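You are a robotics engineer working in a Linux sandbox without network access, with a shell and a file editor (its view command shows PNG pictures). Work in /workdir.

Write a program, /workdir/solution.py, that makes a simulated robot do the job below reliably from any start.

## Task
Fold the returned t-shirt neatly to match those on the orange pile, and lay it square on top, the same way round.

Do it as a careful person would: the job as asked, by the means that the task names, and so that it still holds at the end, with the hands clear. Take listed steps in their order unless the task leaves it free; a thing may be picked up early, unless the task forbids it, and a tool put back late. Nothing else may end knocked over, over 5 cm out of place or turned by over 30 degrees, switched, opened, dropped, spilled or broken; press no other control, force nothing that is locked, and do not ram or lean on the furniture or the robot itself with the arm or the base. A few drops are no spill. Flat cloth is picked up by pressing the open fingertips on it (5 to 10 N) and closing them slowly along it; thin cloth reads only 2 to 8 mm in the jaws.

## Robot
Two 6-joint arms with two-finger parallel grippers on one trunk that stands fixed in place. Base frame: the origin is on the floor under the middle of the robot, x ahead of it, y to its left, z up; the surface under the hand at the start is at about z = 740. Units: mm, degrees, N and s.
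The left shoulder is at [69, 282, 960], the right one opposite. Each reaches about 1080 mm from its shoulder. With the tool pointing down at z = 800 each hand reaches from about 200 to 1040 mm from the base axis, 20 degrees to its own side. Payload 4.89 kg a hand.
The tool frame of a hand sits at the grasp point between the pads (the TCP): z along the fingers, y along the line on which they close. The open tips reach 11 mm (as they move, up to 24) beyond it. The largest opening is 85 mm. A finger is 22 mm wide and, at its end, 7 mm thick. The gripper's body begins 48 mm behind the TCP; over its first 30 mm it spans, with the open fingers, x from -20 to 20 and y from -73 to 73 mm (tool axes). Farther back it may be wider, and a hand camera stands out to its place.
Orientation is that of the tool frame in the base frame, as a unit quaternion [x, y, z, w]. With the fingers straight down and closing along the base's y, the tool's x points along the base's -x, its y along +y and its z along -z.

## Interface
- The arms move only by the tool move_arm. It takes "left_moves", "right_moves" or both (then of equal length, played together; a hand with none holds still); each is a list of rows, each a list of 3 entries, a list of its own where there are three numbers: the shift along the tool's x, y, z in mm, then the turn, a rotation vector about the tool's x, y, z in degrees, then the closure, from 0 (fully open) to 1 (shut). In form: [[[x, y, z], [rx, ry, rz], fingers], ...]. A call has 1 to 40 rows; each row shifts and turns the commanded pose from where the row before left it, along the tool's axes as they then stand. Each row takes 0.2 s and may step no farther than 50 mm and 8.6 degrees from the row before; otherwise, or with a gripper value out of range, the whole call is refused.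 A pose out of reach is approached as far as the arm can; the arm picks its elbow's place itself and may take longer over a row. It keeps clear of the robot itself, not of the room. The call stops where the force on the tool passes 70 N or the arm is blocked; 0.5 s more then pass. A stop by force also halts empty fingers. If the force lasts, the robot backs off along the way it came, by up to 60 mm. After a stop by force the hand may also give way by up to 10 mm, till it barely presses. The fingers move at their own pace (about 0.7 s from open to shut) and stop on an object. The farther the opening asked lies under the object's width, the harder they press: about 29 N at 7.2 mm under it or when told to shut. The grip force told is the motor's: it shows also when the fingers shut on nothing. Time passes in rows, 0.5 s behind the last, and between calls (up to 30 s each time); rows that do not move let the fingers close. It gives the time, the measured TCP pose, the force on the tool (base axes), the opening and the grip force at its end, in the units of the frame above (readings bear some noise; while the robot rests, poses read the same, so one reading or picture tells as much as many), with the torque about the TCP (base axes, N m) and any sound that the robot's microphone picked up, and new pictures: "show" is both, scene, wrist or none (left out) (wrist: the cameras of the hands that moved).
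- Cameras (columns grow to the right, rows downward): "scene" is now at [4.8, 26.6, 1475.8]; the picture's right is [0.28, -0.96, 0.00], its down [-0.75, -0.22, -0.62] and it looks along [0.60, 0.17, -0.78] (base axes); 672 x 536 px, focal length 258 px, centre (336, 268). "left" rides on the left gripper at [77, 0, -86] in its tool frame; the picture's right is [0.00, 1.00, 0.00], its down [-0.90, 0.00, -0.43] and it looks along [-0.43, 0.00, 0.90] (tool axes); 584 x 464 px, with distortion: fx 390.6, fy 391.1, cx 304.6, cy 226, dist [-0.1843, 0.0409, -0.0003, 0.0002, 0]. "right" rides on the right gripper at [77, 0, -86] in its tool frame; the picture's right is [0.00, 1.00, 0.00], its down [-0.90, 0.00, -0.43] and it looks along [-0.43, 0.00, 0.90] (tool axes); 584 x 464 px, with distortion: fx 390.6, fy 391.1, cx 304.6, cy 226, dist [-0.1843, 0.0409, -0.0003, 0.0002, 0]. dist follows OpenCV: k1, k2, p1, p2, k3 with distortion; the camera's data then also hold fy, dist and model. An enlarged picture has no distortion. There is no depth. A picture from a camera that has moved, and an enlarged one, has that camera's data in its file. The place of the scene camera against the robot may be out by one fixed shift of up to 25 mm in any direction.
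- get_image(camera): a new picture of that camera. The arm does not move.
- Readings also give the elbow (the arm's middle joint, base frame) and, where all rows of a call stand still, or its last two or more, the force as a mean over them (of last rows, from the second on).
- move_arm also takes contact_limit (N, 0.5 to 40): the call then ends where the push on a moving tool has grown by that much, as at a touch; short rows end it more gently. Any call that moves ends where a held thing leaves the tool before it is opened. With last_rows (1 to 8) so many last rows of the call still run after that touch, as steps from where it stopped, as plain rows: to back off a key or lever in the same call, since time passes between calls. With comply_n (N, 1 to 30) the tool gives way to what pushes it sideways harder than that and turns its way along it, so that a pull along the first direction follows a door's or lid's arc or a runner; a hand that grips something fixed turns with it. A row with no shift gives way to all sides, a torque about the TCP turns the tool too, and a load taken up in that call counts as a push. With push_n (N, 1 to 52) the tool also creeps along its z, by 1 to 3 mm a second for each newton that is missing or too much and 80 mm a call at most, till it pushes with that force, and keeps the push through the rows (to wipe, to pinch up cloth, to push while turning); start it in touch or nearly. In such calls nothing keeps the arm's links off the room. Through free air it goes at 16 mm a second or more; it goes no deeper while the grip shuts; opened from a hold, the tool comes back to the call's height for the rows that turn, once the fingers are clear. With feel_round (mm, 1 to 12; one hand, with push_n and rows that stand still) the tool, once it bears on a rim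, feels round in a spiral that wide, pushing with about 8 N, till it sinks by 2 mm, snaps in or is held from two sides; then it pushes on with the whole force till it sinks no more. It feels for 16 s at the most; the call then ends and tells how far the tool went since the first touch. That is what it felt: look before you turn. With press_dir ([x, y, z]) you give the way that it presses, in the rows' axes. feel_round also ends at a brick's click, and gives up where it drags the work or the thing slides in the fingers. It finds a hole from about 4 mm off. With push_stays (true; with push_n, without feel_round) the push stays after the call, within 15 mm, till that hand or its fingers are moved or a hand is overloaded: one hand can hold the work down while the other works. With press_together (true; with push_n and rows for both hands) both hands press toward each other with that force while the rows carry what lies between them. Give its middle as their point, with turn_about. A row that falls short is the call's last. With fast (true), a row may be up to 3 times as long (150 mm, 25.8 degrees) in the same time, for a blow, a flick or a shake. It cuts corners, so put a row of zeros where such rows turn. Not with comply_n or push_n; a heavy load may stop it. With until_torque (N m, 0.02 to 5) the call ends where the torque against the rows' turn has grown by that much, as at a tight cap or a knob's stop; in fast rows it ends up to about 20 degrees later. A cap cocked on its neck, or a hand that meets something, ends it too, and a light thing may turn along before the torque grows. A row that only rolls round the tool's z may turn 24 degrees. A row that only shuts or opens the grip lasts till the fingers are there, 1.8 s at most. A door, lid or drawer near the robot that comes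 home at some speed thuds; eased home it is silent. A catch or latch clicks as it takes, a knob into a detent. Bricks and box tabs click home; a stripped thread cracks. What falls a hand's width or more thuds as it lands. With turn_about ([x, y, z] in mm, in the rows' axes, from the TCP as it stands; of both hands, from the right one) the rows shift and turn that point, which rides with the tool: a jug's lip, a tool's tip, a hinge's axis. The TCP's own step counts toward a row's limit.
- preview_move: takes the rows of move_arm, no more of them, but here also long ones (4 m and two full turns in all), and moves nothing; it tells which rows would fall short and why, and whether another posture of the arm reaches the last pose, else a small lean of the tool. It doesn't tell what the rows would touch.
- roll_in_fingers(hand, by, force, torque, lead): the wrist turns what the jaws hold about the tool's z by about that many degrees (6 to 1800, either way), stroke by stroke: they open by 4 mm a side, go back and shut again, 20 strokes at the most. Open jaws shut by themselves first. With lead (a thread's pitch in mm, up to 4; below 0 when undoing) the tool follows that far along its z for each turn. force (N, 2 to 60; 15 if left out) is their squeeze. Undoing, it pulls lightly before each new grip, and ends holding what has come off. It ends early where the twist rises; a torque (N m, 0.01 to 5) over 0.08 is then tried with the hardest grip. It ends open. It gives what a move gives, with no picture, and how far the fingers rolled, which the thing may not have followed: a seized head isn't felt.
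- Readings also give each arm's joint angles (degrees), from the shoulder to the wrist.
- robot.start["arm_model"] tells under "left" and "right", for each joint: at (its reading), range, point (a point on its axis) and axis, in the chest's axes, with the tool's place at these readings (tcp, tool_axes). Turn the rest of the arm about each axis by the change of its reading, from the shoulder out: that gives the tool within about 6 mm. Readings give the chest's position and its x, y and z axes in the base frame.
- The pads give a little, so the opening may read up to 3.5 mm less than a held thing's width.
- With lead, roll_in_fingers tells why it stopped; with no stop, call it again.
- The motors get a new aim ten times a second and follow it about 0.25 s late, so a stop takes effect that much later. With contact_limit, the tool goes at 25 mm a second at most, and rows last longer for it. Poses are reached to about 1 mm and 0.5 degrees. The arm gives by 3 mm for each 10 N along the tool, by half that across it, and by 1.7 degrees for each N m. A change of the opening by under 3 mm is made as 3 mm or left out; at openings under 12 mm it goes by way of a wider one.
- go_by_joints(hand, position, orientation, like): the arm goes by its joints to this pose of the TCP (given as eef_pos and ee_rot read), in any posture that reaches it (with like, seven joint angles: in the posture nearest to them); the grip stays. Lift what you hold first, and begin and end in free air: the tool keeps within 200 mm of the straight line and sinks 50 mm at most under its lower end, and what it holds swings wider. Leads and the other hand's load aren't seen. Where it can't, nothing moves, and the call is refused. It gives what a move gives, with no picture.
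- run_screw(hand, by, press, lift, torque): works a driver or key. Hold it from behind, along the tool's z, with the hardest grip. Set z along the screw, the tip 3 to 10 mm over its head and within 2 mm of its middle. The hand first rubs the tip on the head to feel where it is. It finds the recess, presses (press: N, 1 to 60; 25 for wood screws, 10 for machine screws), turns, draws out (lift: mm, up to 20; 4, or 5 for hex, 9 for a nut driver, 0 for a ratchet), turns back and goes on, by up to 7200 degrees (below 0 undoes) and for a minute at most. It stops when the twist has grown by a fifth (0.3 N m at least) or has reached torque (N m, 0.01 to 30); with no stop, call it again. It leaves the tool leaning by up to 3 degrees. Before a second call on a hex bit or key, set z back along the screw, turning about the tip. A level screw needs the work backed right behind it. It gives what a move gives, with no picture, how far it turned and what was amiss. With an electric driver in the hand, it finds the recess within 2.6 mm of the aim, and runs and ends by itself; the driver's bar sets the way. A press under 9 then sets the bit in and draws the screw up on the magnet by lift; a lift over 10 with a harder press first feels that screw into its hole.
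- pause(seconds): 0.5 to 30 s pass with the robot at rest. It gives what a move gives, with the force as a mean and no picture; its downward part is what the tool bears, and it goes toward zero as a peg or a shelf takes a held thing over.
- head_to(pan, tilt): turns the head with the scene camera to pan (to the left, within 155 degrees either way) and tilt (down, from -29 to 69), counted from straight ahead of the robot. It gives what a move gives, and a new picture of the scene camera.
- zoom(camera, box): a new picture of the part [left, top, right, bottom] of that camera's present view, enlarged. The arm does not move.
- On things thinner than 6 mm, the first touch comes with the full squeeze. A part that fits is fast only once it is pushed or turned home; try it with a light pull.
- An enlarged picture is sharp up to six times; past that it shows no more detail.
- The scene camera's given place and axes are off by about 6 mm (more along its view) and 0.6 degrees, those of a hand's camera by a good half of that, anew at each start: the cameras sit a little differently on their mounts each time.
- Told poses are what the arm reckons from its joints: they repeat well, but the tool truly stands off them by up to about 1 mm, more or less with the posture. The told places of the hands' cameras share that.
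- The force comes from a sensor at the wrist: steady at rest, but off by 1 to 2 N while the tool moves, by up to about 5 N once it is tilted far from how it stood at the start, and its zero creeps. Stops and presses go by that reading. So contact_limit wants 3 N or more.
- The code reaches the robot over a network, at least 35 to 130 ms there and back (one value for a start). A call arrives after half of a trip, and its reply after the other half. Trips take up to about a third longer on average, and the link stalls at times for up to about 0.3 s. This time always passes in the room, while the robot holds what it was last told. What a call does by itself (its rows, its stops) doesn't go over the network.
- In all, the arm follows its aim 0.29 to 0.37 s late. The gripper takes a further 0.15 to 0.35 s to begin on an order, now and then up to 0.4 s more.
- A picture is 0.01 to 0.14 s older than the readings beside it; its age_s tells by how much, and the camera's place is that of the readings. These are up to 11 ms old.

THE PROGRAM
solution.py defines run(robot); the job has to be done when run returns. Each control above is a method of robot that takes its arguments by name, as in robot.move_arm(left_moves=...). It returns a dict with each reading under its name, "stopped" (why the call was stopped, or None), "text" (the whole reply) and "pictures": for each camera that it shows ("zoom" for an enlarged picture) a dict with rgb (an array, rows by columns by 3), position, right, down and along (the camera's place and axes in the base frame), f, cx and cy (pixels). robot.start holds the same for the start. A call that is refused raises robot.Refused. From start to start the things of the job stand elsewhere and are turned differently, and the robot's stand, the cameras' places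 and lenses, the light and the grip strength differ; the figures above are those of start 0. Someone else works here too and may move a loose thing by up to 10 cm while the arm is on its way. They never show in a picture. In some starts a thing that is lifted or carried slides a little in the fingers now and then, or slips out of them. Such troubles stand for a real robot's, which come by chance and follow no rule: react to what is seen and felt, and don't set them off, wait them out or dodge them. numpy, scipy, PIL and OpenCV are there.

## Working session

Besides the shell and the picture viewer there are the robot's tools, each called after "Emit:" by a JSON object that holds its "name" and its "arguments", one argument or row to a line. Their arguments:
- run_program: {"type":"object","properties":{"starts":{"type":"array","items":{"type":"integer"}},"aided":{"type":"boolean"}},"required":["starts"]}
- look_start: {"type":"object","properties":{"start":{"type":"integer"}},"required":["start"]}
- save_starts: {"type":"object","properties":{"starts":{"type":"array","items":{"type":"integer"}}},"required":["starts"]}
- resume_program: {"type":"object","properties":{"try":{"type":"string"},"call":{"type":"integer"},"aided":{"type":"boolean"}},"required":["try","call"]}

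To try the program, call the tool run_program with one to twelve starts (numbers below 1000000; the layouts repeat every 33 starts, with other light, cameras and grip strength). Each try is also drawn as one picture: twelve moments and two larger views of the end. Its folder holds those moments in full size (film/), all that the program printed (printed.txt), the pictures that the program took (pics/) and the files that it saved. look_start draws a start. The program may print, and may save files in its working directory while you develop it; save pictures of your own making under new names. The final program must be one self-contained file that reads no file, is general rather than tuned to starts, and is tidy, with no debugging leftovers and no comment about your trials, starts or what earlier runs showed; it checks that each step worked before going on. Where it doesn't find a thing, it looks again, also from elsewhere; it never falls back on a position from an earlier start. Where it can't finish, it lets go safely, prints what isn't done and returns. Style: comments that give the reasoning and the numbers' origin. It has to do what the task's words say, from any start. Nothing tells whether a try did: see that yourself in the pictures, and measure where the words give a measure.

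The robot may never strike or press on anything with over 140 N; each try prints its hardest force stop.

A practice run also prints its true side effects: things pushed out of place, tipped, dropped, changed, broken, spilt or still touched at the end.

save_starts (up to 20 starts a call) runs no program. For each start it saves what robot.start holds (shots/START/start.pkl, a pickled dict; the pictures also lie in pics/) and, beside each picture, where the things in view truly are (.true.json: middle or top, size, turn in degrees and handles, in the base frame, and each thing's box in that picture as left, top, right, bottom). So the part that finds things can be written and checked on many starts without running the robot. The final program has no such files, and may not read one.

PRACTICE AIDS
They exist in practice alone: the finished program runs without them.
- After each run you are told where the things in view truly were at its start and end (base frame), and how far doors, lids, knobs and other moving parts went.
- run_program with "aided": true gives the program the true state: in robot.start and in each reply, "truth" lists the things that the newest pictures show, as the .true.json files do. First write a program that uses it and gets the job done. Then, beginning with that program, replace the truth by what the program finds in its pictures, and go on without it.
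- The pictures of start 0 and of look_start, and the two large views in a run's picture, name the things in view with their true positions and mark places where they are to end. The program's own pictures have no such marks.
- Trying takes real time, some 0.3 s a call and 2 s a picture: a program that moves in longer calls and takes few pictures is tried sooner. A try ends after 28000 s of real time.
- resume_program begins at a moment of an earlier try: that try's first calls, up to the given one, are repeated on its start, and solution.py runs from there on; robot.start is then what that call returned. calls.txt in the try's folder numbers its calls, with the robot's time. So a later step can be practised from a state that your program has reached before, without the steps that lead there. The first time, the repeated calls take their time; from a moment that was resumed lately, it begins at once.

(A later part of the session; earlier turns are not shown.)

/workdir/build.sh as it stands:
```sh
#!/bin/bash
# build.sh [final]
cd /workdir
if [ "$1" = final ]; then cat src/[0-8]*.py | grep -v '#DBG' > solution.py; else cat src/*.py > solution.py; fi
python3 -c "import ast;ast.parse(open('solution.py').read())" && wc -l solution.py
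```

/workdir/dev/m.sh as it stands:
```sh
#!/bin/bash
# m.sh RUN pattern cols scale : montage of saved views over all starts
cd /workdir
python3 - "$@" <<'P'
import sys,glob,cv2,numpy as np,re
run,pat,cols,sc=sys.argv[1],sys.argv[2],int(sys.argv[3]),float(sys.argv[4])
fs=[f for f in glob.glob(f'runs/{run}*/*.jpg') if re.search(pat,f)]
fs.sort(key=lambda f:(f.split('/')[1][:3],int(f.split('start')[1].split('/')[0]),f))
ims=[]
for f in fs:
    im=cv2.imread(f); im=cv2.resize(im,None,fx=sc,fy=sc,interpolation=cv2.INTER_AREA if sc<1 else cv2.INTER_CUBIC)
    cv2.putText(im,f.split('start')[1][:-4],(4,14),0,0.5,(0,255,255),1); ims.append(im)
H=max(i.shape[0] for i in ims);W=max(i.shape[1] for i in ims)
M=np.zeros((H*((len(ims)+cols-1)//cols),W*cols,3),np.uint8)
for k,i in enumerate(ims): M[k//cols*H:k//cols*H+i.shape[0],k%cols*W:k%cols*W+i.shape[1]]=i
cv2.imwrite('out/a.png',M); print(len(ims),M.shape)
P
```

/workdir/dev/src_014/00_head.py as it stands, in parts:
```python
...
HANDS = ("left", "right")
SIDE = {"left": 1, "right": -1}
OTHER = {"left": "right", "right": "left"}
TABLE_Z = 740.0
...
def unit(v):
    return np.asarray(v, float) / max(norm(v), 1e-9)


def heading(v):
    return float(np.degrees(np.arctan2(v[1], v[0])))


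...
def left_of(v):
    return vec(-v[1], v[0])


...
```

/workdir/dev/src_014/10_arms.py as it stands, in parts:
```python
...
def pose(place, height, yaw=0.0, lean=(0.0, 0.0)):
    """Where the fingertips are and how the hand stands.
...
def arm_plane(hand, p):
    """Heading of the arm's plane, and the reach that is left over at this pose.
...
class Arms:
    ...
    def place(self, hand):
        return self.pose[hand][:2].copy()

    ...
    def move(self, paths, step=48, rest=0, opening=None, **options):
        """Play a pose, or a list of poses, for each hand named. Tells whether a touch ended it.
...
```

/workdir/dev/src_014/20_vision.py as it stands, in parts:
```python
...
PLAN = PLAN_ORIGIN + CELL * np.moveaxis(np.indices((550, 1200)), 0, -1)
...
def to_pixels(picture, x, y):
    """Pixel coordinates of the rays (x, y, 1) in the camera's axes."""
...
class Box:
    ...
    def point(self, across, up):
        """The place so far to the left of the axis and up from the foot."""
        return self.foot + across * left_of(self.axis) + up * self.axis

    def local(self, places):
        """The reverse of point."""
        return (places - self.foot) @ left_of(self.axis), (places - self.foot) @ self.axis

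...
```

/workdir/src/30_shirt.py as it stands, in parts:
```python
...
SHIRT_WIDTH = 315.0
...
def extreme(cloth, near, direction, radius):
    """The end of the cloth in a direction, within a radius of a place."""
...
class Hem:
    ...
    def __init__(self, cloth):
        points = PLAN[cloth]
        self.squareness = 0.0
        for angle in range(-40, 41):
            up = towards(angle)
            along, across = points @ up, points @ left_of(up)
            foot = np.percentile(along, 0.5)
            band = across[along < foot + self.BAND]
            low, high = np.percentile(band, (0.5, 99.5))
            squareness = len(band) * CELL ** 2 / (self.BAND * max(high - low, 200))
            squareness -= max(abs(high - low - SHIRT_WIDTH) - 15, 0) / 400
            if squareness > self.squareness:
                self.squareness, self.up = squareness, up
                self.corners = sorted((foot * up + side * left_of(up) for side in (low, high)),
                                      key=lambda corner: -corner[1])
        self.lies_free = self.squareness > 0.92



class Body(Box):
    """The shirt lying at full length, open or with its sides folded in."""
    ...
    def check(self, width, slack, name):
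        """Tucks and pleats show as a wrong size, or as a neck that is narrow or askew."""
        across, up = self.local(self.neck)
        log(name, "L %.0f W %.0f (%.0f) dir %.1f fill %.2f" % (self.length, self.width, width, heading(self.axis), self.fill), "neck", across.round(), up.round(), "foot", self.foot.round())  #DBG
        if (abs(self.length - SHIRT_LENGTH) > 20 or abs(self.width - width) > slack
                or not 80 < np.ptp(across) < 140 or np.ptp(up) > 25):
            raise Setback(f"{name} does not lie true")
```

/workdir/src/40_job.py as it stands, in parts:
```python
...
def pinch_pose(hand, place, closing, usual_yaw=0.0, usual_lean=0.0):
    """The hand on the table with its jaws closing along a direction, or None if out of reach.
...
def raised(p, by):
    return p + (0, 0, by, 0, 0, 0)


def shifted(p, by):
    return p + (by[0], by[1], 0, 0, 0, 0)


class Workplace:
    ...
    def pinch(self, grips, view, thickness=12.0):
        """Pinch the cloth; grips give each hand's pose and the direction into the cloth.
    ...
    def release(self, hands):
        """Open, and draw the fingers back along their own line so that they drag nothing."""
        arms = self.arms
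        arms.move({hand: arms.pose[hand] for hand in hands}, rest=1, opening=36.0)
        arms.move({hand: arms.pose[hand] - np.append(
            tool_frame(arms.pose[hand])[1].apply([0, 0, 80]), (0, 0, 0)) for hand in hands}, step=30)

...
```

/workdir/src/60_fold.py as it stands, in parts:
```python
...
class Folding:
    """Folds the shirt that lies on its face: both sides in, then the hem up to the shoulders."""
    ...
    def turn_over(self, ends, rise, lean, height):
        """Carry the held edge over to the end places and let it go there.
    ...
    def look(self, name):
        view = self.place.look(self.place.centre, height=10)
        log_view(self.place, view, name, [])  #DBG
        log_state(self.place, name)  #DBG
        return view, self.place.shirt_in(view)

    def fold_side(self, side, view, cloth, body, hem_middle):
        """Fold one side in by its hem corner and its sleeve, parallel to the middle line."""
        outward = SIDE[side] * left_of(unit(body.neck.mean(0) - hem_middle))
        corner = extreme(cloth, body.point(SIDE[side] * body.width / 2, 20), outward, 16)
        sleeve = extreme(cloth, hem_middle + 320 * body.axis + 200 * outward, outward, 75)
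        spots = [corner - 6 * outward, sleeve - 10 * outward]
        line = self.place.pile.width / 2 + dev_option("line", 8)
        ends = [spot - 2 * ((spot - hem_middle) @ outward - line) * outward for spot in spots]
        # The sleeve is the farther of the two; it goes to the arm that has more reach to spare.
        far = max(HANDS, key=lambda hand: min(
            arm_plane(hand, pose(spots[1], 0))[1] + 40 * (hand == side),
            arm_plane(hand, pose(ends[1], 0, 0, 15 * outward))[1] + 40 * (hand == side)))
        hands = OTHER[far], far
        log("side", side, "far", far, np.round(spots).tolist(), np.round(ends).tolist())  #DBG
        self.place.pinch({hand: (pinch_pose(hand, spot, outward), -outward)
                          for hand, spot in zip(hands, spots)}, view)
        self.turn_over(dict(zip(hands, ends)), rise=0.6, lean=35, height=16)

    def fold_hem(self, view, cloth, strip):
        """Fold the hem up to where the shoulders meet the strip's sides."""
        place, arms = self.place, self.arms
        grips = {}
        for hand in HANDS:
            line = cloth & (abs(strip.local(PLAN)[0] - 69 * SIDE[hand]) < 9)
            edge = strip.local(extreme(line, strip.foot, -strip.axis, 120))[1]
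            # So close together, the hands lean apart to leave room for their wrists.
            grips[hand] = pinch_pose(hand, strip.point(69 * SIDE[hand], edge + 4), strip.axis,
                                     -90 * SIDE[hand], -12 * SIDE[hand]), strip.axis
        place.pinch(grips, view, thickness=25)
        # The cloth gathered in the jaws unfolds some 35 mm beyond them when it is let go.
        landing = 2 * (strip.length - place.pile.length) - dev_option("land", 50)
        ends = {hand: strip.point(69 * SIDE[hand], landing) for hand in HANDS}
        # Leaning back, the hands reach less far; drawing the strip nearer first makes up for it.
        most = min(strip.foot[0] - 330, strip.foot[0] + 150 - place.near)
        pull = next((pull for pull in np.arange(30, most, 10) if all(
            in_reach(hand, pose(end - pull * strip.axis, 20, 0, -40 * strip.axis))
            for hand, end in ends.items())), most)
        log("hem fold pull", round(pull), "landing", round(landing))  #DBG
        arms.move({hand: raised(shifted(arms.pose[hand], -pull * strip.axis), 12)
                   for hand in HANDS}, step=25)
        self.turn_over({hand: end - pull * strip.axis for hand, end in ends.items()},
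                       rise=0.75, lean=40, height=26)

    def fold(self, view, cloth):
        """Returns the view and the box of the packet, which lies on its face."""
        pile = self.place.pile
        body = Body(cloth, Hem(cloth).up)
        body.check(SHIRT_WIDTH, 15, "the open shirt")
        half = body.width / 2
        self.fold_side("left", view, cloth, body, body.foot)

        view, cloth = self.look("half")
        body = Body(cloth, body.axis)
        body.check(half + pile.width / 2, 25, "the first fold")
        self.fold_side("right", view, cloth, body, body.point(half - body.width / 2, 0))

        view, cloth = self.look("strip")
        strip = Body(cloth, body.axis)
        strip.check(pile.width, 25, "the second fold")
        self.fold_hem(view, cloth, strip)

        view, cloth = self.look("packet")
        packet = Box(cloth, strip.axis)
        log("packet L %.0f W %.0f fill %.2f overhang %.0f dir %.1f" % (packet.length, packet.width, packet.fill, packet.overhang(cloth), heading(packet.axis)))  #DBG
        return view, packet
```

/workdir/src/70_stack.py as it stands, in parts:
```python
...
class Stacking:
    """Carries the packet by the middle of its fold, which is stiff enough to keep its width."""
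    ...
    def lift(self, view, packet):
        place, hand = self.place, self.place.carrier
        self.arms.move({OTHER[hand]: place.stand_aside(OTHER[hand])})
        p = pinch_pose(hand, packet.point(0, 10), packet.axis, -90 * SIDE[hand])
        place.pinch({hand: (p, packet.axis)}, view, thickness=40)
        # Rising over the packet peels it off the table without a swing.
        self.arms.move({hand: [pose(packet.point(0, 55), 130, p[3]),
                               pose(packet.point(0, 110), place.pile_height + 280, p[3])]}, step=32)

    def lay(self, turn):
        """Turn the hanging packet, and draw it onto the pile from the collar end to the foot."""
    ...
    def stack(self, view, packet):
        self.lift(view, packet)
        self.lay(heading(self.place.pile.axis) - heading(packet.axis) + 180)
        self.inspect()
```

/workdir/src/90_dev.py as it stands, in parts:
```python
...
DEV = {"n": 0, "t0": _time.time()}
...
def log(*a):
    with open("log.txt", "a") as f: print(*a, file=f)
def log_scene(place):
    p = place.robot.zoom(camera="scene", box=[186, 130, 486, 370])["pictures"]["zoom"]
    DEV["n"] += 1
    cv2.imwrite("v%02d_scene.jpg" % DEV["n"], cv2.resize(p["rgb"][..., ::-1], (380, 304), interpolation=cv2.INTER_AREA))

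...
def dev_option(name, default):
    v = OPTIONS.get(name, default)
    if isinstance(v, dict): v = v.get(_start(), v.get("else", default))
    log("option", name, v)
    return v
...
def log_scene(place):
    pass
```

```bash
cd /workdir; for s in 0 1 2 4 9 10 12 14 17 22 27 30; do echo "== $s"; grep -E "^the |^packet L|^stack h|^truth|^hem fold|STOP|SHORT" runs/015_start$s/log.txt | cut -c1-150; done; dev/m.sh 015 'stack|side' 8 0.42; python3 - <<'P'
import glob,cv2,numpy as np
rows=[]
for s in (0,1,2,4,9,10,12,14,17,22,27,30):
    d=f'/workdir/runs/015_start{s}/'
    a=cv2.imread(sorted(glob.glob(d+'v*_stack.jpg'))[-1]); b=cv2.imread(sorted(glob.glob(d+'v*_side.jpg'))[-1])
    a=cv2.resize(a[15:-15,15:-15],(300,300),interpolation=cv2.INTER_CUBIC); b=cv2.resize(b[100:420,112:472],(337,300))
    cv2.putText(a,str(s),(4,16),0,0.6,(0,255,255),2)
    rows.append(np.hstack([a,b]))
cv2.imwrite('/workdir/out/a.png',np.vstack([np.hstack(rows[i:i+3]) for i in range(0,12,3)]))
P
```

```text
== 0
the open shirt L 437 W 312 (315) dir -2.8 fill 0.98 neck [ 54. -43.] [433. 445.] foot [421.  -2.]
the first fold L 435 W 237 (245) dir -2.6 fill 0.99 neck [ 90. -13.] [428. 441.] foot [420. -28.]
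the second fold L 434 W 163 (179) dir 0.9 fill 0.97 neck [ 49. -55.] [429. 437.] foot [423. -13.]
hem fold pull 93 landing 384
packet L 215 W 163 fill 0.96 overhang 3 dir -1.6
stack h 42 L 230 W 182 fill 0.89 turn -8.4 foot [11. -0.] overhang 26 print 2752 [20. 19.]
truth corners [[57.0, -3.0], [-132.0, 121.0], [-68.0, 218.0], [86.0, 209.0]] neck [  5. 194.] top 55.0
== 1
the open shirt L 420 W 322 (315) dir -2.4 fill 1.01 neck [ 58. -47.] [424. 422.] foot [554.   7.]
the first fold L 422 W 245 (251) dir -2.2 fill 1.00 neck [ 93. -19.] [423. 425.] foot [543. -19.]
the second fold L 424 W 160 (180) dir 0.9 fill 0.97 neck [ 43. -64.] [425. 414.] foot [541.   7.]
hem fold pull 177 landing 363
packet L 225 W 167 fill 0.94 overhang 2 dir -1.9
stack h 40 L 218 W 166 fill 0.93 turn 0.9 foot [0. 5.] overhang 7 print 5684 [-3. 38.]
truth corners [[74.0, 24.0], [-78.0, 13.0], [-69.0, 231.0], [83.0, 218.0]] neck [  2. 218.] top 43.0
== 2
the open shirt L 432 W 312 (315) dir 2.3 fill 1.01 neck [ 46. -59.] [437. 430.] foot [539.   3.]
the first fold L 423 W 232 (245) dir 0.4 fill 1.03 neck [93. -7.] [427. 422.] foot [539. -18.]
the second fold L 432 W 147 (179) dir 2.1 fill 0.98 neck [ 44. -54.] [433. 427.] foot [536.   9.]
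the open shirt L 427 W 309 (315) dir 1.6 fill 1.01 neck [ 51. -57.] [430. 426.] foot [537.  -5.]
the first fold L 425 W 237 (244) dir 0.5 fill 1.00 neck [ 87. -20.] [429. 424.] foot [532. -27.]
the second fold L 434 W 158 (179) dir 1.6 fill 0.94 neck [ 41. -68.] [435. 434.] foot [529.  -2.]
hem fold pull 171 landing 383
packet L 219 W 152 fill 0.95 overhang 2 dir 0.9
stack h 37 L 216 W 168 fill 0.94 turn -0.6 foot [5. 7.] overhang 6 print 5256 [ 0. 30.]
truth corners [[83.0, 23.0], [-71.0, 9.0], [-83.0, 224.0], [61.0, 227.0]] neck [ -9. 228.] top 40.0
== 4
the open shirt L 418 W 311 (315) dir -0.1 fill 1.06 neck [ 45. -55.] [420. 420.] foot [454.   7.]
the first fold L 423 W 234 (246) dir 0.1 fill 1.03 neck [ 79. -25.] [423. 426.] foot [442. -24.]
the second fold L 423 W 165 (180) dir 1.9 fill 0.99 neck [ 47. -59.] [423. 422.] foot [442.  -2.]
hem fold pull 100 landing 358
packet L 217 W 173 fill 0.93 overhang 2 dir 2.8
stack h 35 L 219 W 174 fill 0.92 turn 3.8 foot [-3. -4.] overhang 6 print 4100 [-4. 23.]
truth corners [[72.0, -0.0], [-88.0, 16.0], [-61.0, 202.0], [97.0, 175.0]] neck [ 26. 182.] top 49.0
== 9
the open shirt L 429 W 318 (315) dir 2.0 fill 0.99 neck [ 50. -54.] [435. 427.] foot [ 417. -182.]
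the first fold L 426 W 235 (248) dir 1.7 fill 0.99 neck [ 91. -16.] [430. 423.] foot [ 419. -207.]
the second fold L 425 W 154 (178) dir 2.3 fill 0.98 neck [ 62. -47.] [428. 421.] foot [ 415. -180.]
hem fold pull 85 landing 367
packet L 220 W 160 fill 0.95 overhang 1 dir 1.5
stack h 39 L 213 W 166 fill 0.92 turn -1.3 foot [ 2. 11.] overhang 11 print 5716 [-12.  37.]
truth corners [[66.0, 15.0], [-78.0, 15.0], [-85.0, 220.0], [51.0, 232.0]] neck [-25. 224.] top 43.0
== 10
the open shirt L 431 W 319 (315) dir -0.7 fill 1.02 neck [ 52. -51.] [434. 437.] foot [439. -27.]
the first fold L 430 W 235 (250) dir -1.9 fill 1.04 neck [ 94. -14.] [430. 434.] foot [435. -51.]
the second fold L 432 W 160 (180) dir 0.2 fill 0.97 neck [ 54. -57.] [432. 432.] foot [432. -29.]
hem fold pull 102 landing 379
packet L 213 W 166 fill 0.96 overhang 2 dir -0.7
SHORT t=272.8 ["right hand out of reach, approached as far as the arm can: row 3 (row 3: the arm would meet the robot's body; short by 9.0 mm and 0.0 
stack h 38 L 215 W 165 fill 0.96 turn 0.5 foot [1. 3.] overhang 2 print 5164 [-8. 26.]
truth corners [[-81.0, 18.0], [-82.0, 224.0], [70.0, 225.0], [73.0, 15.0]] neck [ -7. 228.] top 42.0
== 12
the open shirt L 425 W 316 (315) dir 0.1 fill 1.04 neck [ 57. -51.] [426. 427.] foot [422.   3.]
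the first fold L 423 W 243 (248) dir -0.8 fill 1.01 neck [ 95. -19.] [424. 423.] foot [419. -19.]
the second fold L 426 W 163 (179) dir 1.2 fill 0.97 neck [ 57. -58.] [426. 423.] foot [417.   5.]
hem fold pull 87 landing 368
packet L 220 W 164 fill 0.97 overhang 1 dir -0.5
stack h 35 L 234 W 184 fill 0.93 turn 0.5 foot [-0.  3.] overhang 21 print 5652 [-10.  35.]
truth corners [[54.0, 39.0], [-67.0, 10.0], [-83.0, 235.0], [119.0, 237.0]] neck [-30. 226.] top 43.0
== 14
the open shirt L 437 W 314 (315) dir 4.1 fill 0.98 neck [ 42. -60.] [443. 432.] foot [480. -32.]
the first fold L 436 W 232 (247) dir 2.9 fill 1.00 neck [ 86. -22.] [440. 430.] foot [479. -56.]
the second fold L 436 W 158 (180) dir 3.0 fill 0.96 neck [ 55. -52.] [438. 429.] foot [477. -28.]
hem fold pull 147 landing 387
packet L 211 W 165 fill 0.96 overhang 2 dir -2.5
stack h 38 L 223 W 172 fill 0.92 turn 1.8 foot [0. 6.] overhang 13 print 4960 [-6. 24.]
truth corners [[70.0, 8.0], [-85.0, 21.0], [-48.0, 239.0], [90.0, 216.0]] neck [ 11. 225.] top 43.0
== 17
the open shirt L 427 W 317 (315) dir 0.3 fill 1.00 neck [ 60. -40.] [432. 426.] foot [420.   6.]
the first fold L 431 W 247 (248) dir 1.8 fill 1.00 neck [ 80. -21.] [437. 427.] foot [414. -15.]
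the second fold L 433 W 166 (179) dir 4.0 fill 1.00 neck [ 45. -62.] [437. 425.] foot [409.   7.]
hem fold pull 79 landing 381
packet L 213 W 179 fill 0.95 overhang 4 dir 0.6
stack h 37 L 208 W 163 fill 0.91 turn -2.9 foot [8. 6.] overhang 5 print 3112 [-7. 17.]
truth corners [[86.0, 32.0], [-78.0, 13.0], [-66.0, 192.0], [71.0, 172.0]] neck [ -2. 178.] top 82.0
== 22
the open shirt L 423 W 316 (315) dir 0.5 fill 1.01 neck [ 40. -58.] [425. 424.] foot [495. -71.]
the first fold L 420 W 231 (248) dir 0.1 fill 1.01 neck [ 85. -17.] [424. 420.] foot [492. -99.]
the second fold L 422 W 157 (179) dir 1.9 fill 0.98 neck [ 43. -59.] [424. 418.] foot [486. -73.]
hem fold pull 156 landing 361
packet L 223 W 160 fill 0.96 overhang 2 dir 1.8
stack h 38 L 216 W 172 fill 0.93 turn 0.3 foot [5. 7.] overhang 7 print 5276 [-0. 33.]
truth corners [[-72.0, 21.0], [-67.0, 235.0], [76.0, 230.0], [84.0, 15.0]] neck [ -8. 233.] top 46.0
== 27
the open shirt L 428 W 298 (315) dir -0.5 fill 1.04 neck [ 80. -12.] [426. 431.] foot [425.   2.]
the open shirt L 428 W 303 (315) dir -1.7 fill 1.05 neck [ 70. -25.] [427. 432.] foot [426.   5.]
the first fold L 419 W 240 (241) dir -3.5 fill 1.05 neck [108.  10.] [416. 422.] foot [423.  -6.]
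the second fold L 422 W 169 (179) dir 2.0 fill 0.99 neck [ 54. -45.] [424. 422.] foot [423.   6.]
hem fold pull 90 landing 360
packet L 209 W 178 fill 0.96 overhang 1 dir 4.6
stack h 35 L 234 W 177 fill 0.89 turn 4.3 foot [-2. -1.] overhang 16 print 3820 [-4. 26.]
truth corners [[77.0, 14.0], [-83.0, 30.0], [-60.0, 220.0], [102.0, 176.0]] neck [  5. 219.] top 57.0
== 30
the open shirt L 428 W 322 (315) dir -0.4 fill 1.01 neck [ 51. -58.] [433. 428.] foot [498.   2.]
the first fold L 425 W 244 (251) dir -0.9 fill 1.01 neck [ 87. -29.] [429. 425.] foot [491. -21.]
the second fold L 431 W 166 (181) dir 0.6 fill 0.98 neck [ 42. -71.] [434. 427.] foot [486.   6.]
hem fold pull 156 landing 374
packet L 223 W 173 fill 0.95 overhang 2 dir -1.2
SHORT t=347.9 ["right hand out of reach, approached as far as the arm can: row 3 (row 3: the arm would meet the robot's body; short by 12.0 mm and 0.0
stack h 33 L 226 W 170 fill 0.93 turn -1.9 foot [5. 3.] overhang 11 print 4824 [-1. 36.]
truth corners [[80.0, 15.0], [-76.0, 16.0], [-81.0, 212.0], [62.0, 225.0]] neck [-17. 226.] top 46.0
24 (585, 1960, 3)
```

View /workdir/out/a.png

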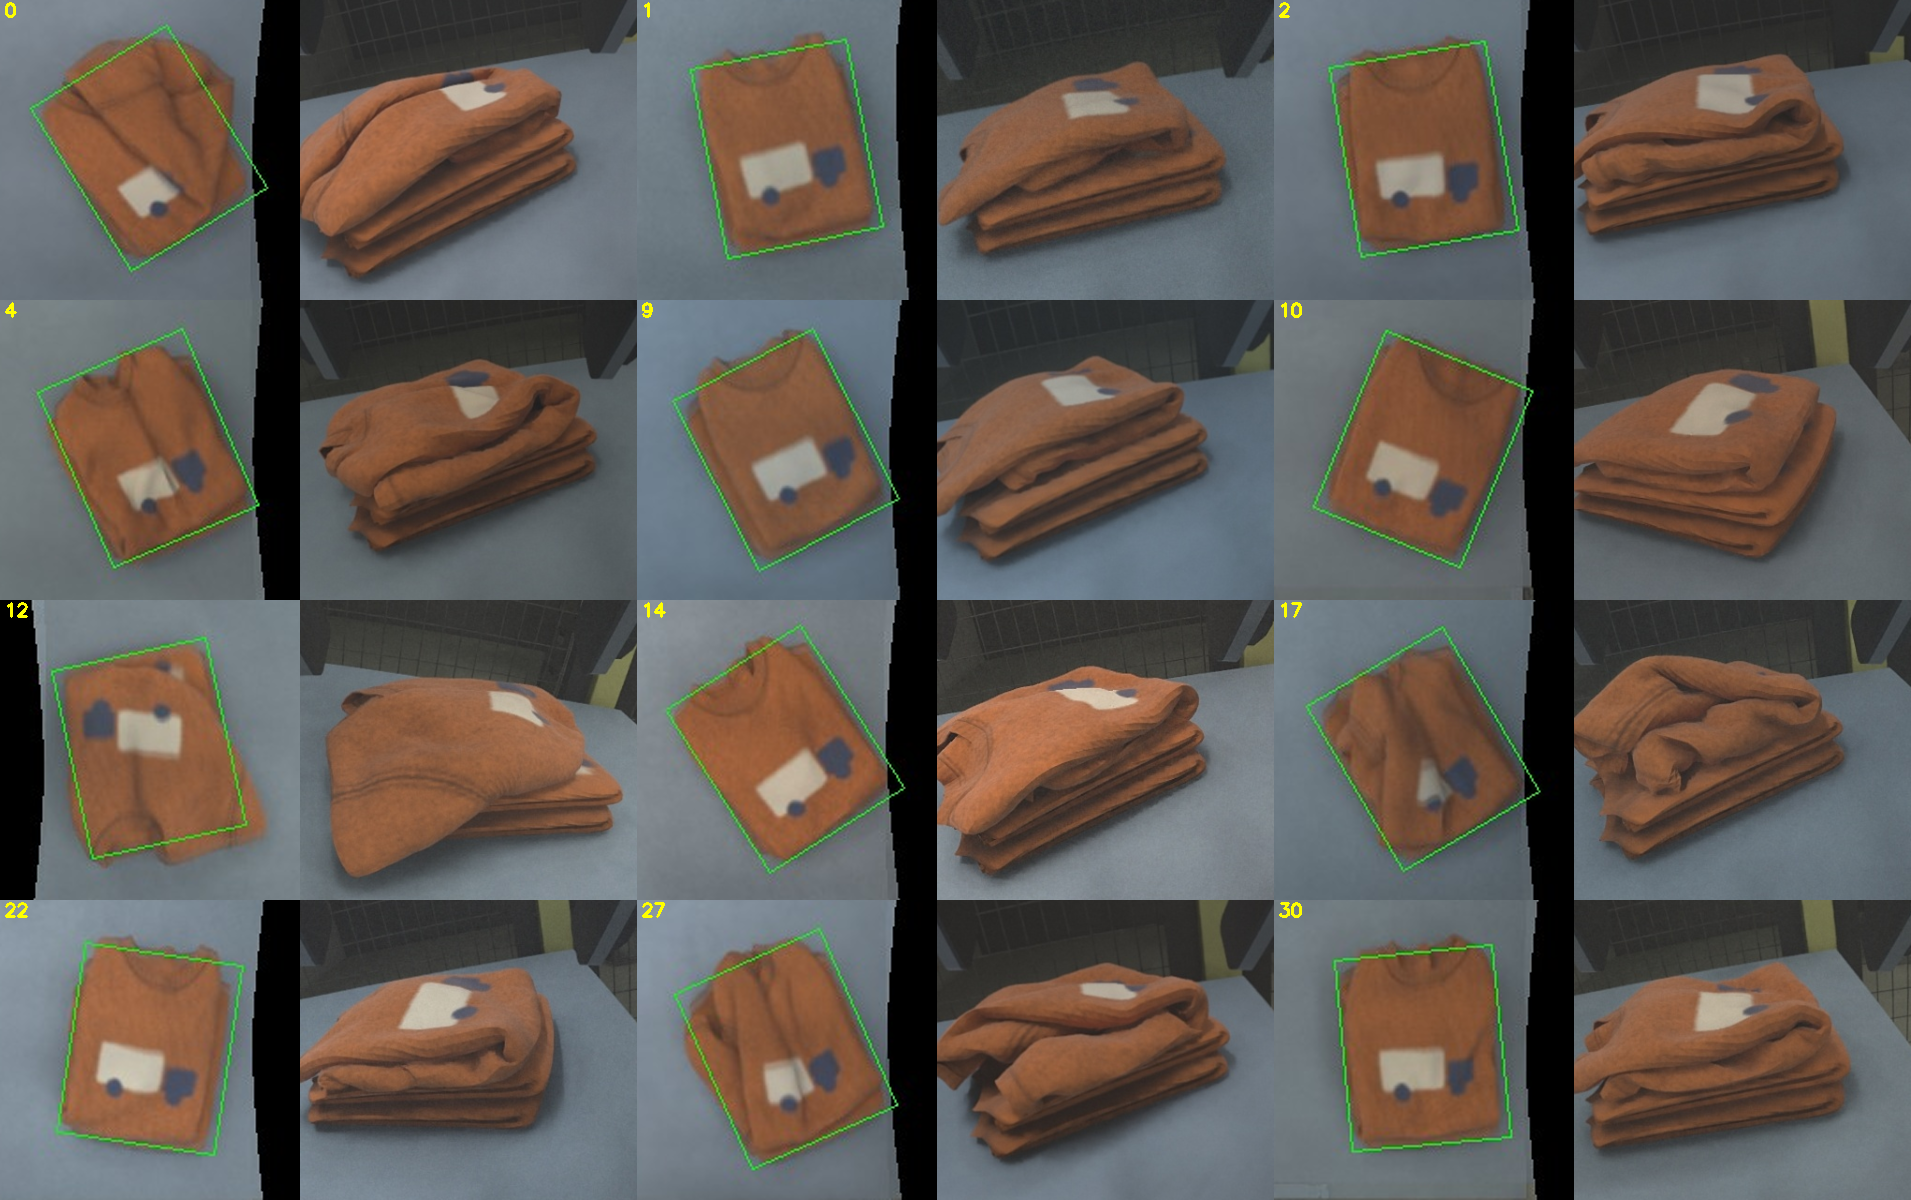

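```bash
cd /workdir; cat > dev/stages.py <<'P'
import glob,cv2,numpy as np,sys
run=sys.argv[1]; names=sys.argv[2].split(','); percol=int(sys.argv[3]); sc=float(sys.argv[4])
rows=[]
ds=sorted(glob.glob(f'/workdir/runs/{run}_start*/'),key=lambda d:(int(d.split('start')[1][:-1]),d))
for d in ds:
    ims=[]
    for n in names:
        f=sorted(glob.glob(d+f'v*_{n}.jpg'))
        crop={'flat':(50,320,55,325),'half':(50,320,110,325),'strip':(50,320,125,255),'packet':(50,320,125,255),'stack':(10,190,10,190),'side':(60,464,90,494)}.get(n)
        a=cv2.imread(f[-1]) if f else np.zeros((464,584,3),np.uint8)
        if crop: a=a[crop[0]:crop[1],crop[2]:crop[3]]
        H=int(270*sc); a=cv2.resize(a,(a.shape[1]*H//a.shape[0],H),interpolation=cv2.INTER_CUBIC if a.shape[0]<H else cv2.INTER_AREA)
        ims.append(a)
    r=np.hstack(ims); cv2.putText(r,d.split('/')[-2].replace('_start','/'),(4,16),0,0.55,(0,255,255),2); rows.append(r)
W=max(r.shape[1] for r in rows); rows=[np.pad(r,((0,0),(0,W-r.shape[1]),(0,0))) for r in rows]
while len(rows)%percol: rows.append(rows[0]*0)
M=np.vstack([np.hstack(rows[i:i+percol]) for i in range(0,len(rows),percol)])
cv2.imwrite('/workdir/out/a.png',M); print(M.shape)
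P
python3 dev/stages.py 015 flat,half,strip,packet 2 1.15
```

```text
(1860, 1708, 3)
```

View /workdir/out/a.png

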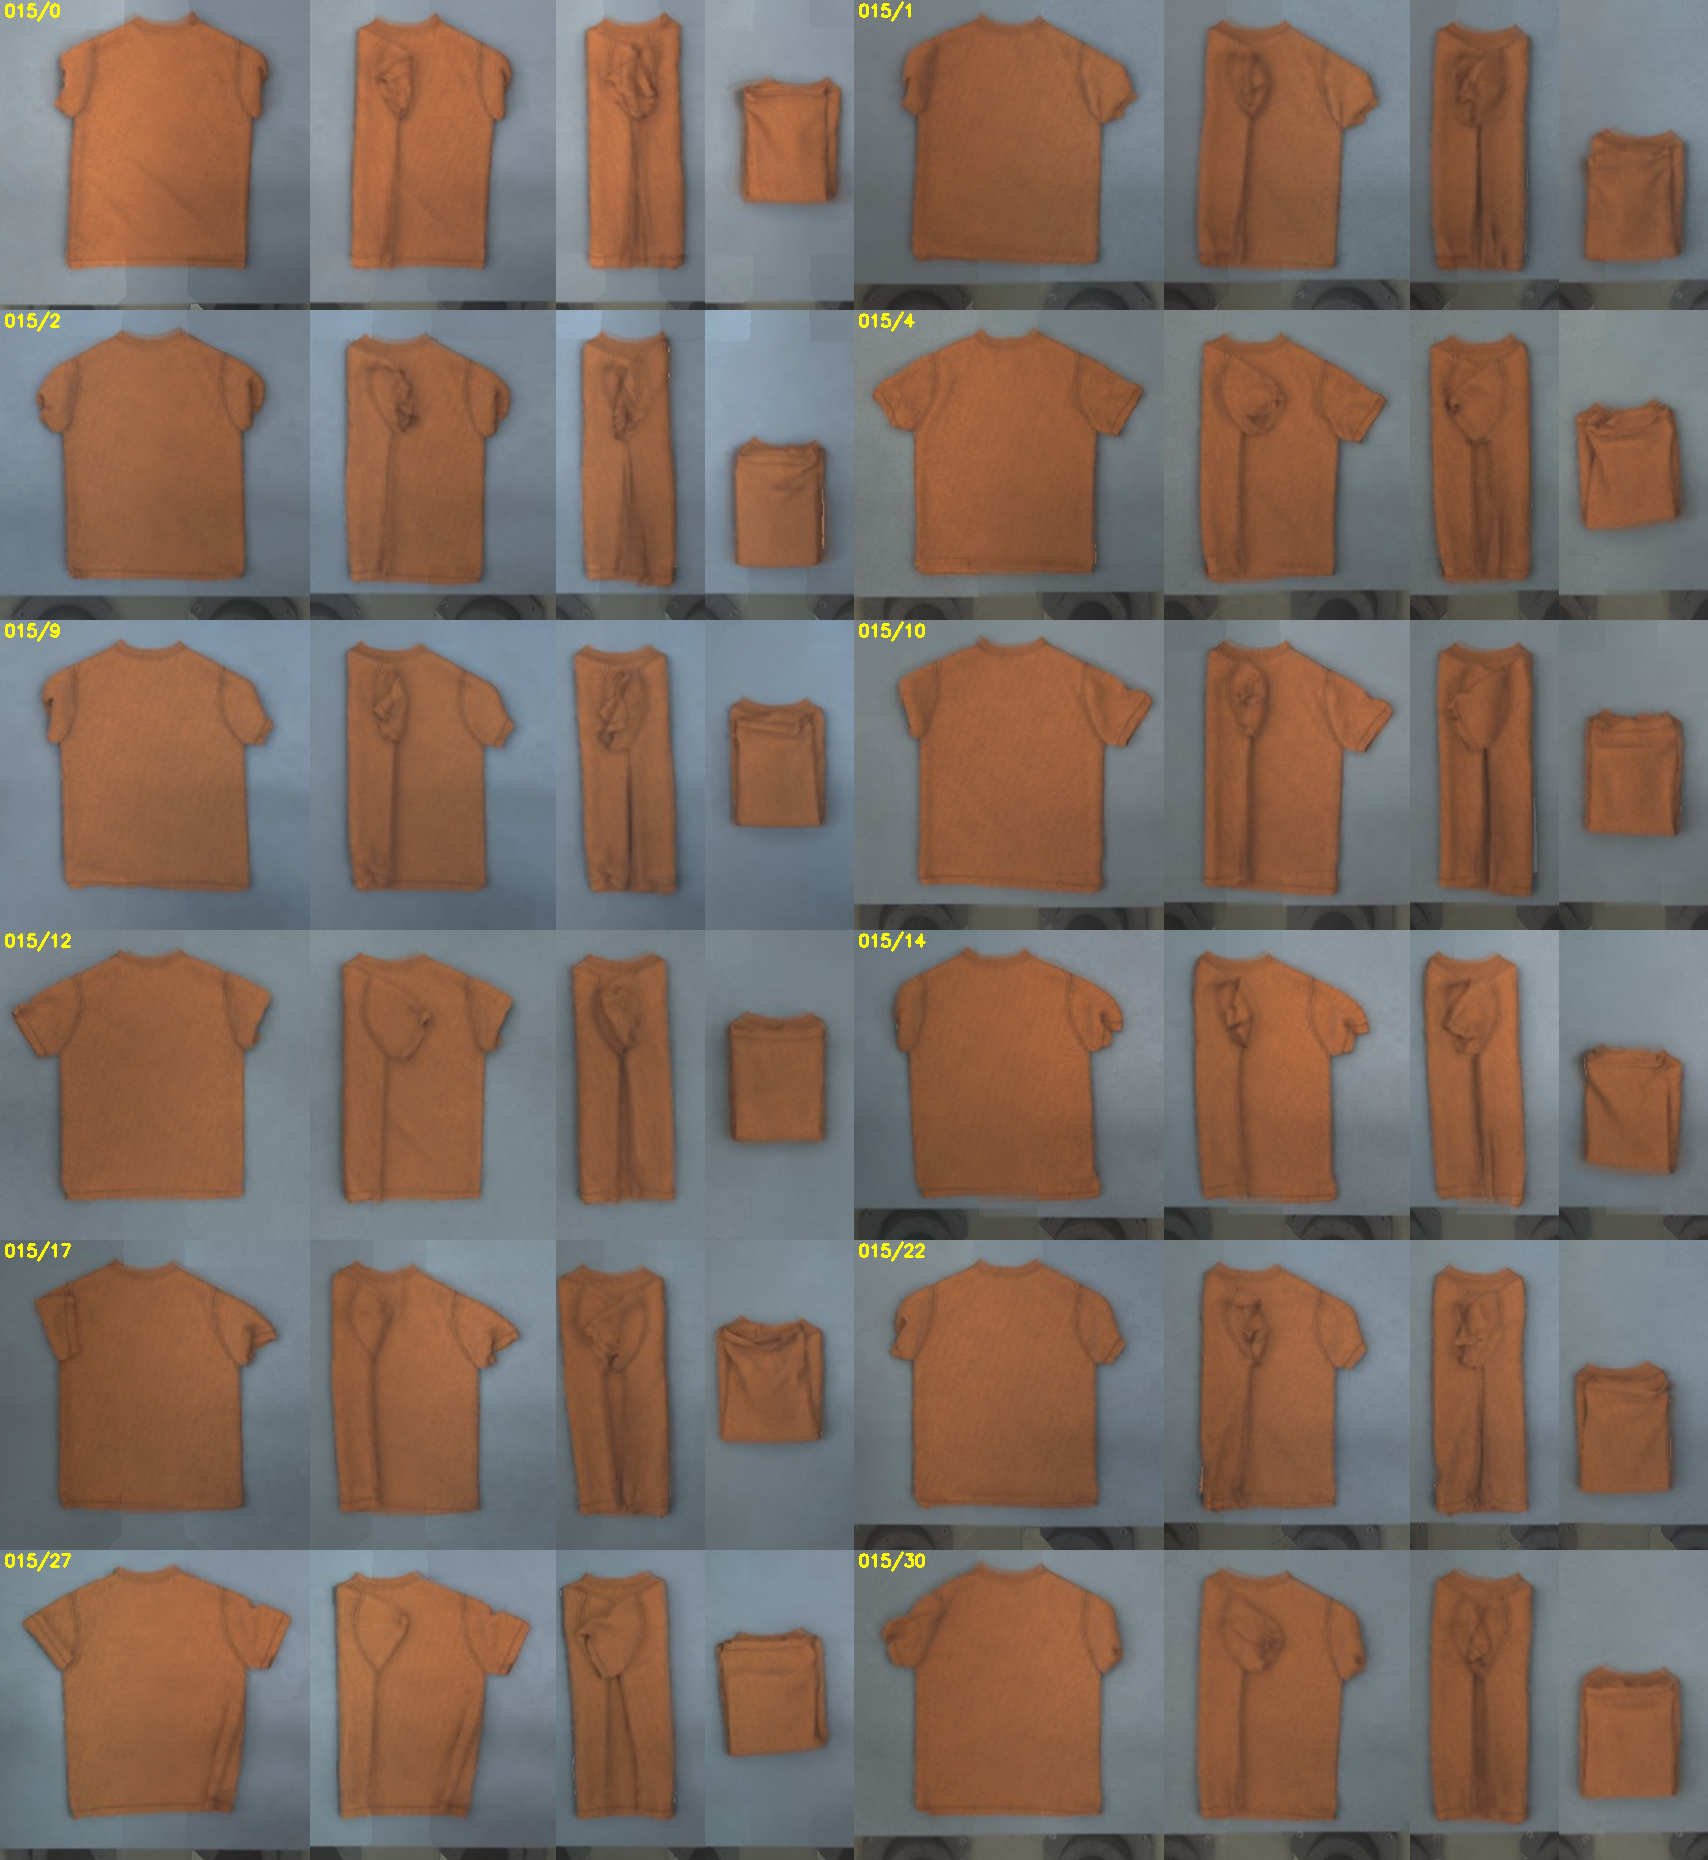

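```bash
cd /workdir; for s in 0 1 2 4 9 10 12 14 17 22 27 30; do echo -n "$s: "; grep -E "^(half|strip|packet|stack) t=" runs/015_start$s/log.txt | tail -4 | awk '{printf "%s %s %d | ", $1,$2,$NF-740}'; grep -E "tail gap|^span|^squareness" runs/015_start$s/log.txt | sed 's/tail gap /g/;s/span /s/;s/squareness /q/' | tr '\n' ','; echo; done; dev/m.sh 015 'start(4|12|22|30)/.*(cuffs|nohem)' 6 0.8
```

```text
0: half t=285 33 | strip t=306 40 | packet t=329 51 | stack t=368 97 | g0 347,g1 465,s506,q0.81,s465,q1.01,s317,g0 441,s504,q0.85,s470,q1.01,s301,
1: half t=183 36 | strip t=204 46 | packet t=229 47 | stack t=272 85 | g0 338,g1 436,s495,q0.78,s463,q1.02,s320,
2: half t=379 30 | strip t=400 48 | packet t=424 47 | stack t=467 82 | g0 341,g1 470,s510,q0.83,s461,q1.02,s302,g0 396,g1 479,s508,q0.83,s452,q1.02,s297,
4: half t=272 35 | strip t=294 30 | packet t=318 49 | stack t=360 91 | g0 319,g1 423,s465,q0.74,s451,q0.60,g0 375,g1 390,s418,q1.02,s306,
9: half t=176 33 | strip t=196 46 | packet t=220 46 | stack t=262 85 | g0 316,g1 451,s510,q0.83,s471,q1.02,s304,
10: half t=188 30 | strip t=210 31 | packet t=234 43 | stack t=282 84 | g0 351,g1 483,s510,q0.84,s459,q1.02,s312,
12: half t=528 23 | strip t=548 35 | packet t=570 37 | stack t=607 85 | g0 346,g1 426,s502,q0.85,s333,q0.88,g0 425,g1 458,s502,q0.76,s338,q0.55,g0 413,g1 464,s510,q0.79,s429,q1.01,s302,g0 465,s510,q0.85,s439,q1.02,s303,
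14: half t=180 42 | strip t=201 45 | packet t=226 49 | stack t=268 85 | g0 333,g1 476,s510,q0.80,s459,q1.00,s310,
17: half t=180 30 | strip t=202 36 | packet t=225 51 | stack t=266 124 | g0 334,g1 443,s495,q0.81,s484,q1.02,s319,
22: half t=396 41 | strip t=417 44 | packet t=441 46 | stack t=483 88 | g0 340,g1 417,s453,q0.81,s464,q0.65,g0 391,g1 436,s483,q0.75,s418,q0.48,g0 384,g1 424,s468,q1.01,s305,
27: half t=195 25 | strip t=216 29 | packet t=239 42 | stack t=278 99 | g0 337,g1 397,s441,q0.94,s269,s281,
30: half t=271 30 | strip t=290 42 | packet t=315 42 | stack t=355 88 | g0 319,g1 385,s430,q0.91,s280,q0.89,g0 445,s491,q0.82,s470,q1.01,s311,
15 (840, 1824, 3)
```

View /workdir/out/a.png

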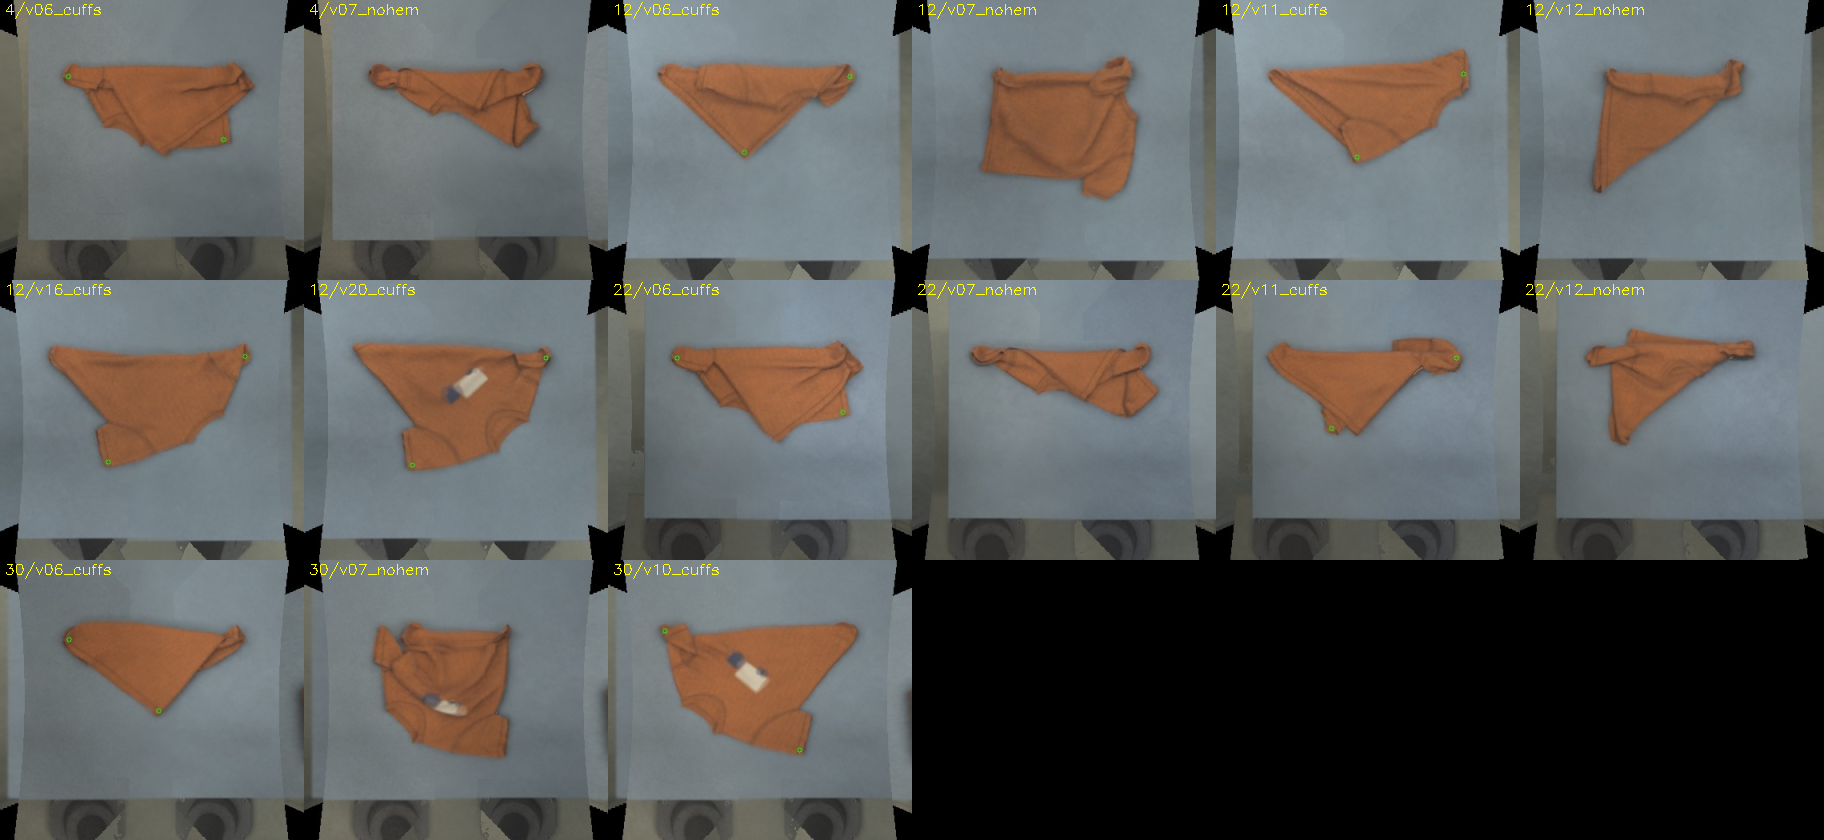

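```bash
cd /workdir; cat > dev/callno.py <<'P'
import sys,re
run,name=sys.argv[1],sys.argv[2]
import glob
for d in sorted(glob.glob(f'/workdir/runs/{run}_start*'),key=lambda d:int(d.split('start')[1])):
    ts=[int(m[1]) for m in re.finditer(r'view v\d+_%s t=(\d+)'%name,open(d+'/log.txt').read())]
    if not ts: continue
    calls=[l.split() for l in open(d+'/calls.txt')]
    c=min((c for c in calls if c[3]=='move_arm'),key=lambda c:abs(float(c[1])-ts[-1]))
    print(d.split('/')[-1],c[0],'t',c[1],end='; ')
print()
P
python3 dev/callno.py 015 flat; python3 dev/callno.py 015 packet
python3 - <<'P'
def sub(path, old, new):
    s=open(path).read(); assert s.count(old)==1,(path,old,s.count(old)); open(path,'w').write(s.replace(old,new))
s=open('src/60_fold.py').read()
i=s.index('    def fold_side'); j=s.index('    def fold_hem')
s=s[:i]+'''    def take_side(self, side, view, cloth, body, ends_of):
        """Pinch one side by its hem corner and its sleeve. Returns where each hand is to go."""
        outward = SIDE[side] * left_of(body.axis)
        corner = extreme(cloth, body.point(SIDE[side] * body.width / 2, 20), outward, 16)
        sleeve = extreme(cloth, corner + 300 * body.axis + 45 * outward, outward, 75)
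        spots = np.array([corner - 6 * outward, sleeve - 8 * outward])
        ends = ends_of(spots)
        # The sleeve is the farther of the two; it goes to the arm that has more reach to spare.
        far = max(HANDS, key=lambda hand: 40 * (hand == side) + min(
            arm_plane(hand, pose(spots[1], 0))[1],
            arm_plane(hand, pose(ends[1], 0, 0, 15 * outward))[1]))
        hands = OTHER[far], far
        log("side", side, "far", far, np.round(spots).tolist(), np.round(ends).tolist())  #DBG
        self.place.pinch({hand: (pinch_pose(hand, spot, outward), -outward)
                          for hand, spot in zip(hands, spots)}, view)
        return dict(zip(hands, ends))

    def draw_aside(self, side, view, cloth, body):
        """Drag the shirt to one side: a sleeve tucked under the other side stays and unrolls."""
        pull = dev_option("pull", 140) * SIDE[side] * left_of(body.axis)
        ends = self.take_side(side, view, cloth, body, lambda spots: spots + pull)
        self.arms.move({hand: [raised(shifted(self.arms.pose[hand], 0.1 * pull), 8),
                               pose(end, 10, *self.arms.pose[hand][3:4], self.arms.pose[hand][4:])]
                        for hand, end in ends.items()}, step=20)
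        self.place.release(HANDS)

    def fold_side(self, side, view, cloth, body, hem_middle):
        """Fold one side in, along a line parallel to that from mid-hem to mid-neck."""
        outward = SIDE[side] * left_of(unit(body.neck.mean(0) - hem_middle))
        line = self.place.pile.width / 2 + dev_option("line", 17)
        ends = self.take_side(side, view, cloth, body, lambda spots: spots - 2 * np.outer(
            (spots - hem_middle) @ outward - line, outward))
        self.turn_over(ends, rise=0.6, lean=35, height=16)

'''+s[j:]
s=s.replace('''        half = body.width / 2
''','''        for side in HANDS:
            tip = (SIDE[side] * body.local(PLAN[cloth])[0]).max()
            log("tip", side, round(tip))  #DBG
            if tip < 228:
                self.draw_aside(OTHER[side], view, cloth, body)
                view, cloth = self.look("drawn")
                body = Body(cloth, body.axis)
                body.check(SHIRT_WIDTH, 15, "the open shirt")
        half = body.width / 2
''')
s=s.replace("abs(strip.local(PLAN)[0] - 69 * SIDE[hand])","abs(strip.local(PLAN)[0] - half * SIDE[hand])").replace("strip.point(69 * SIDE[hand], edge + 4)","strip.point(half * SIDE[hand], edge + 4)").replace("strip.point(69 * SIDE[hand], landing)","strip.point((half + 3) * SIDE[hand], landing)").replace("        grips = {}\n        for hand in HANDS:\n            line","        half = max(strip.width / 2 - 16, 69)\n        grips = {}\n        for hand in HANDS:\n            line")
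open('src/60_fold.py','w').write(s)
sub('src/70_stack.py','''place.pile_height + 280, p[3])]}, step=32)
''','''place.pile_height + 280, p[3])]}, step=32)
        log_hang(place)  #DBG
''')
sub('src/70_stack.py','log_scene(place)','log_hang(place)')
s=open('src/90_dev.py').read()
s+='''
def log_hang(place):
    if not OPTIONS.get("hang"): return
    a = place.arms; h = place.carrier
    place.robot.head_to(pan=heading(a.place(h)), tilt=42)
    pic = place.robot.get_image(camera="scene")["pictures"]["scene"]
    P = np.append(a.place(h), TABLE_Z + a.pose[h][2] - 100) - pic["position"]
    u, v = to_pixels(pic, P @ pic["right"] / (P @ pic["along"]), P @ pic["down"] / (P @ pic["along"]))
    p = place.robot.zoom(camera="scene", box=[int(u - 65), int(v - 60), int(u + 65), int(v + 60)])["pictures"]["zoom"]
    DEV["n"] += 1
    cv2.imwrite("v%02d_hang.jpg" % DEV["n"], cv2.resize(p["rgb"][..., ::-1], (380, 350), interpolation=cv2.INTER_AREA))
'''
open('src/90_dev.py','w').write(s)
P
cat > src/95_opt.py <<'P'
OPTIONS = {"from": "015", "hang": True}
def resumed(place):
    f = Folding(place)
    view, cloth = f.look("flat")
    view, packet = f.fold(view, cloth)
    Stacking(place).stack(view, packet)
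P
./build.sh
```

```text
015_start0 135 t 264.9; 015_start1 82 t 162.7; 015_start2 181 t 358.9; 015_start4 126 t 248.9; 015_start9 80 t 156.7; 015_start10 82 t 166.7; 015_start12 257 t 506.6; 015_start14 80 t 159.5; 015_start17 82 t 160.7; 015_start22 183 t 374.5; 015_start27 92 t 174.4; 015_start30 126 t 251.2; 
015_start0 174 t 329.1; 015_start1 121 t 229.4; 015_start2 220 t 423.9; 015_start4 165 t 317.9; 015_start9 119 t 219.5; 015_start10 121 t 234.2; 015_start12 296 t 570.1; 015_start14 119 t 226.2; 015_start17 121 t 224.7; 015_start22 222 t 440.8; 015_start27 131 t 238.6; 015_start30 165 t 314.8; 
1222 solution.py
```

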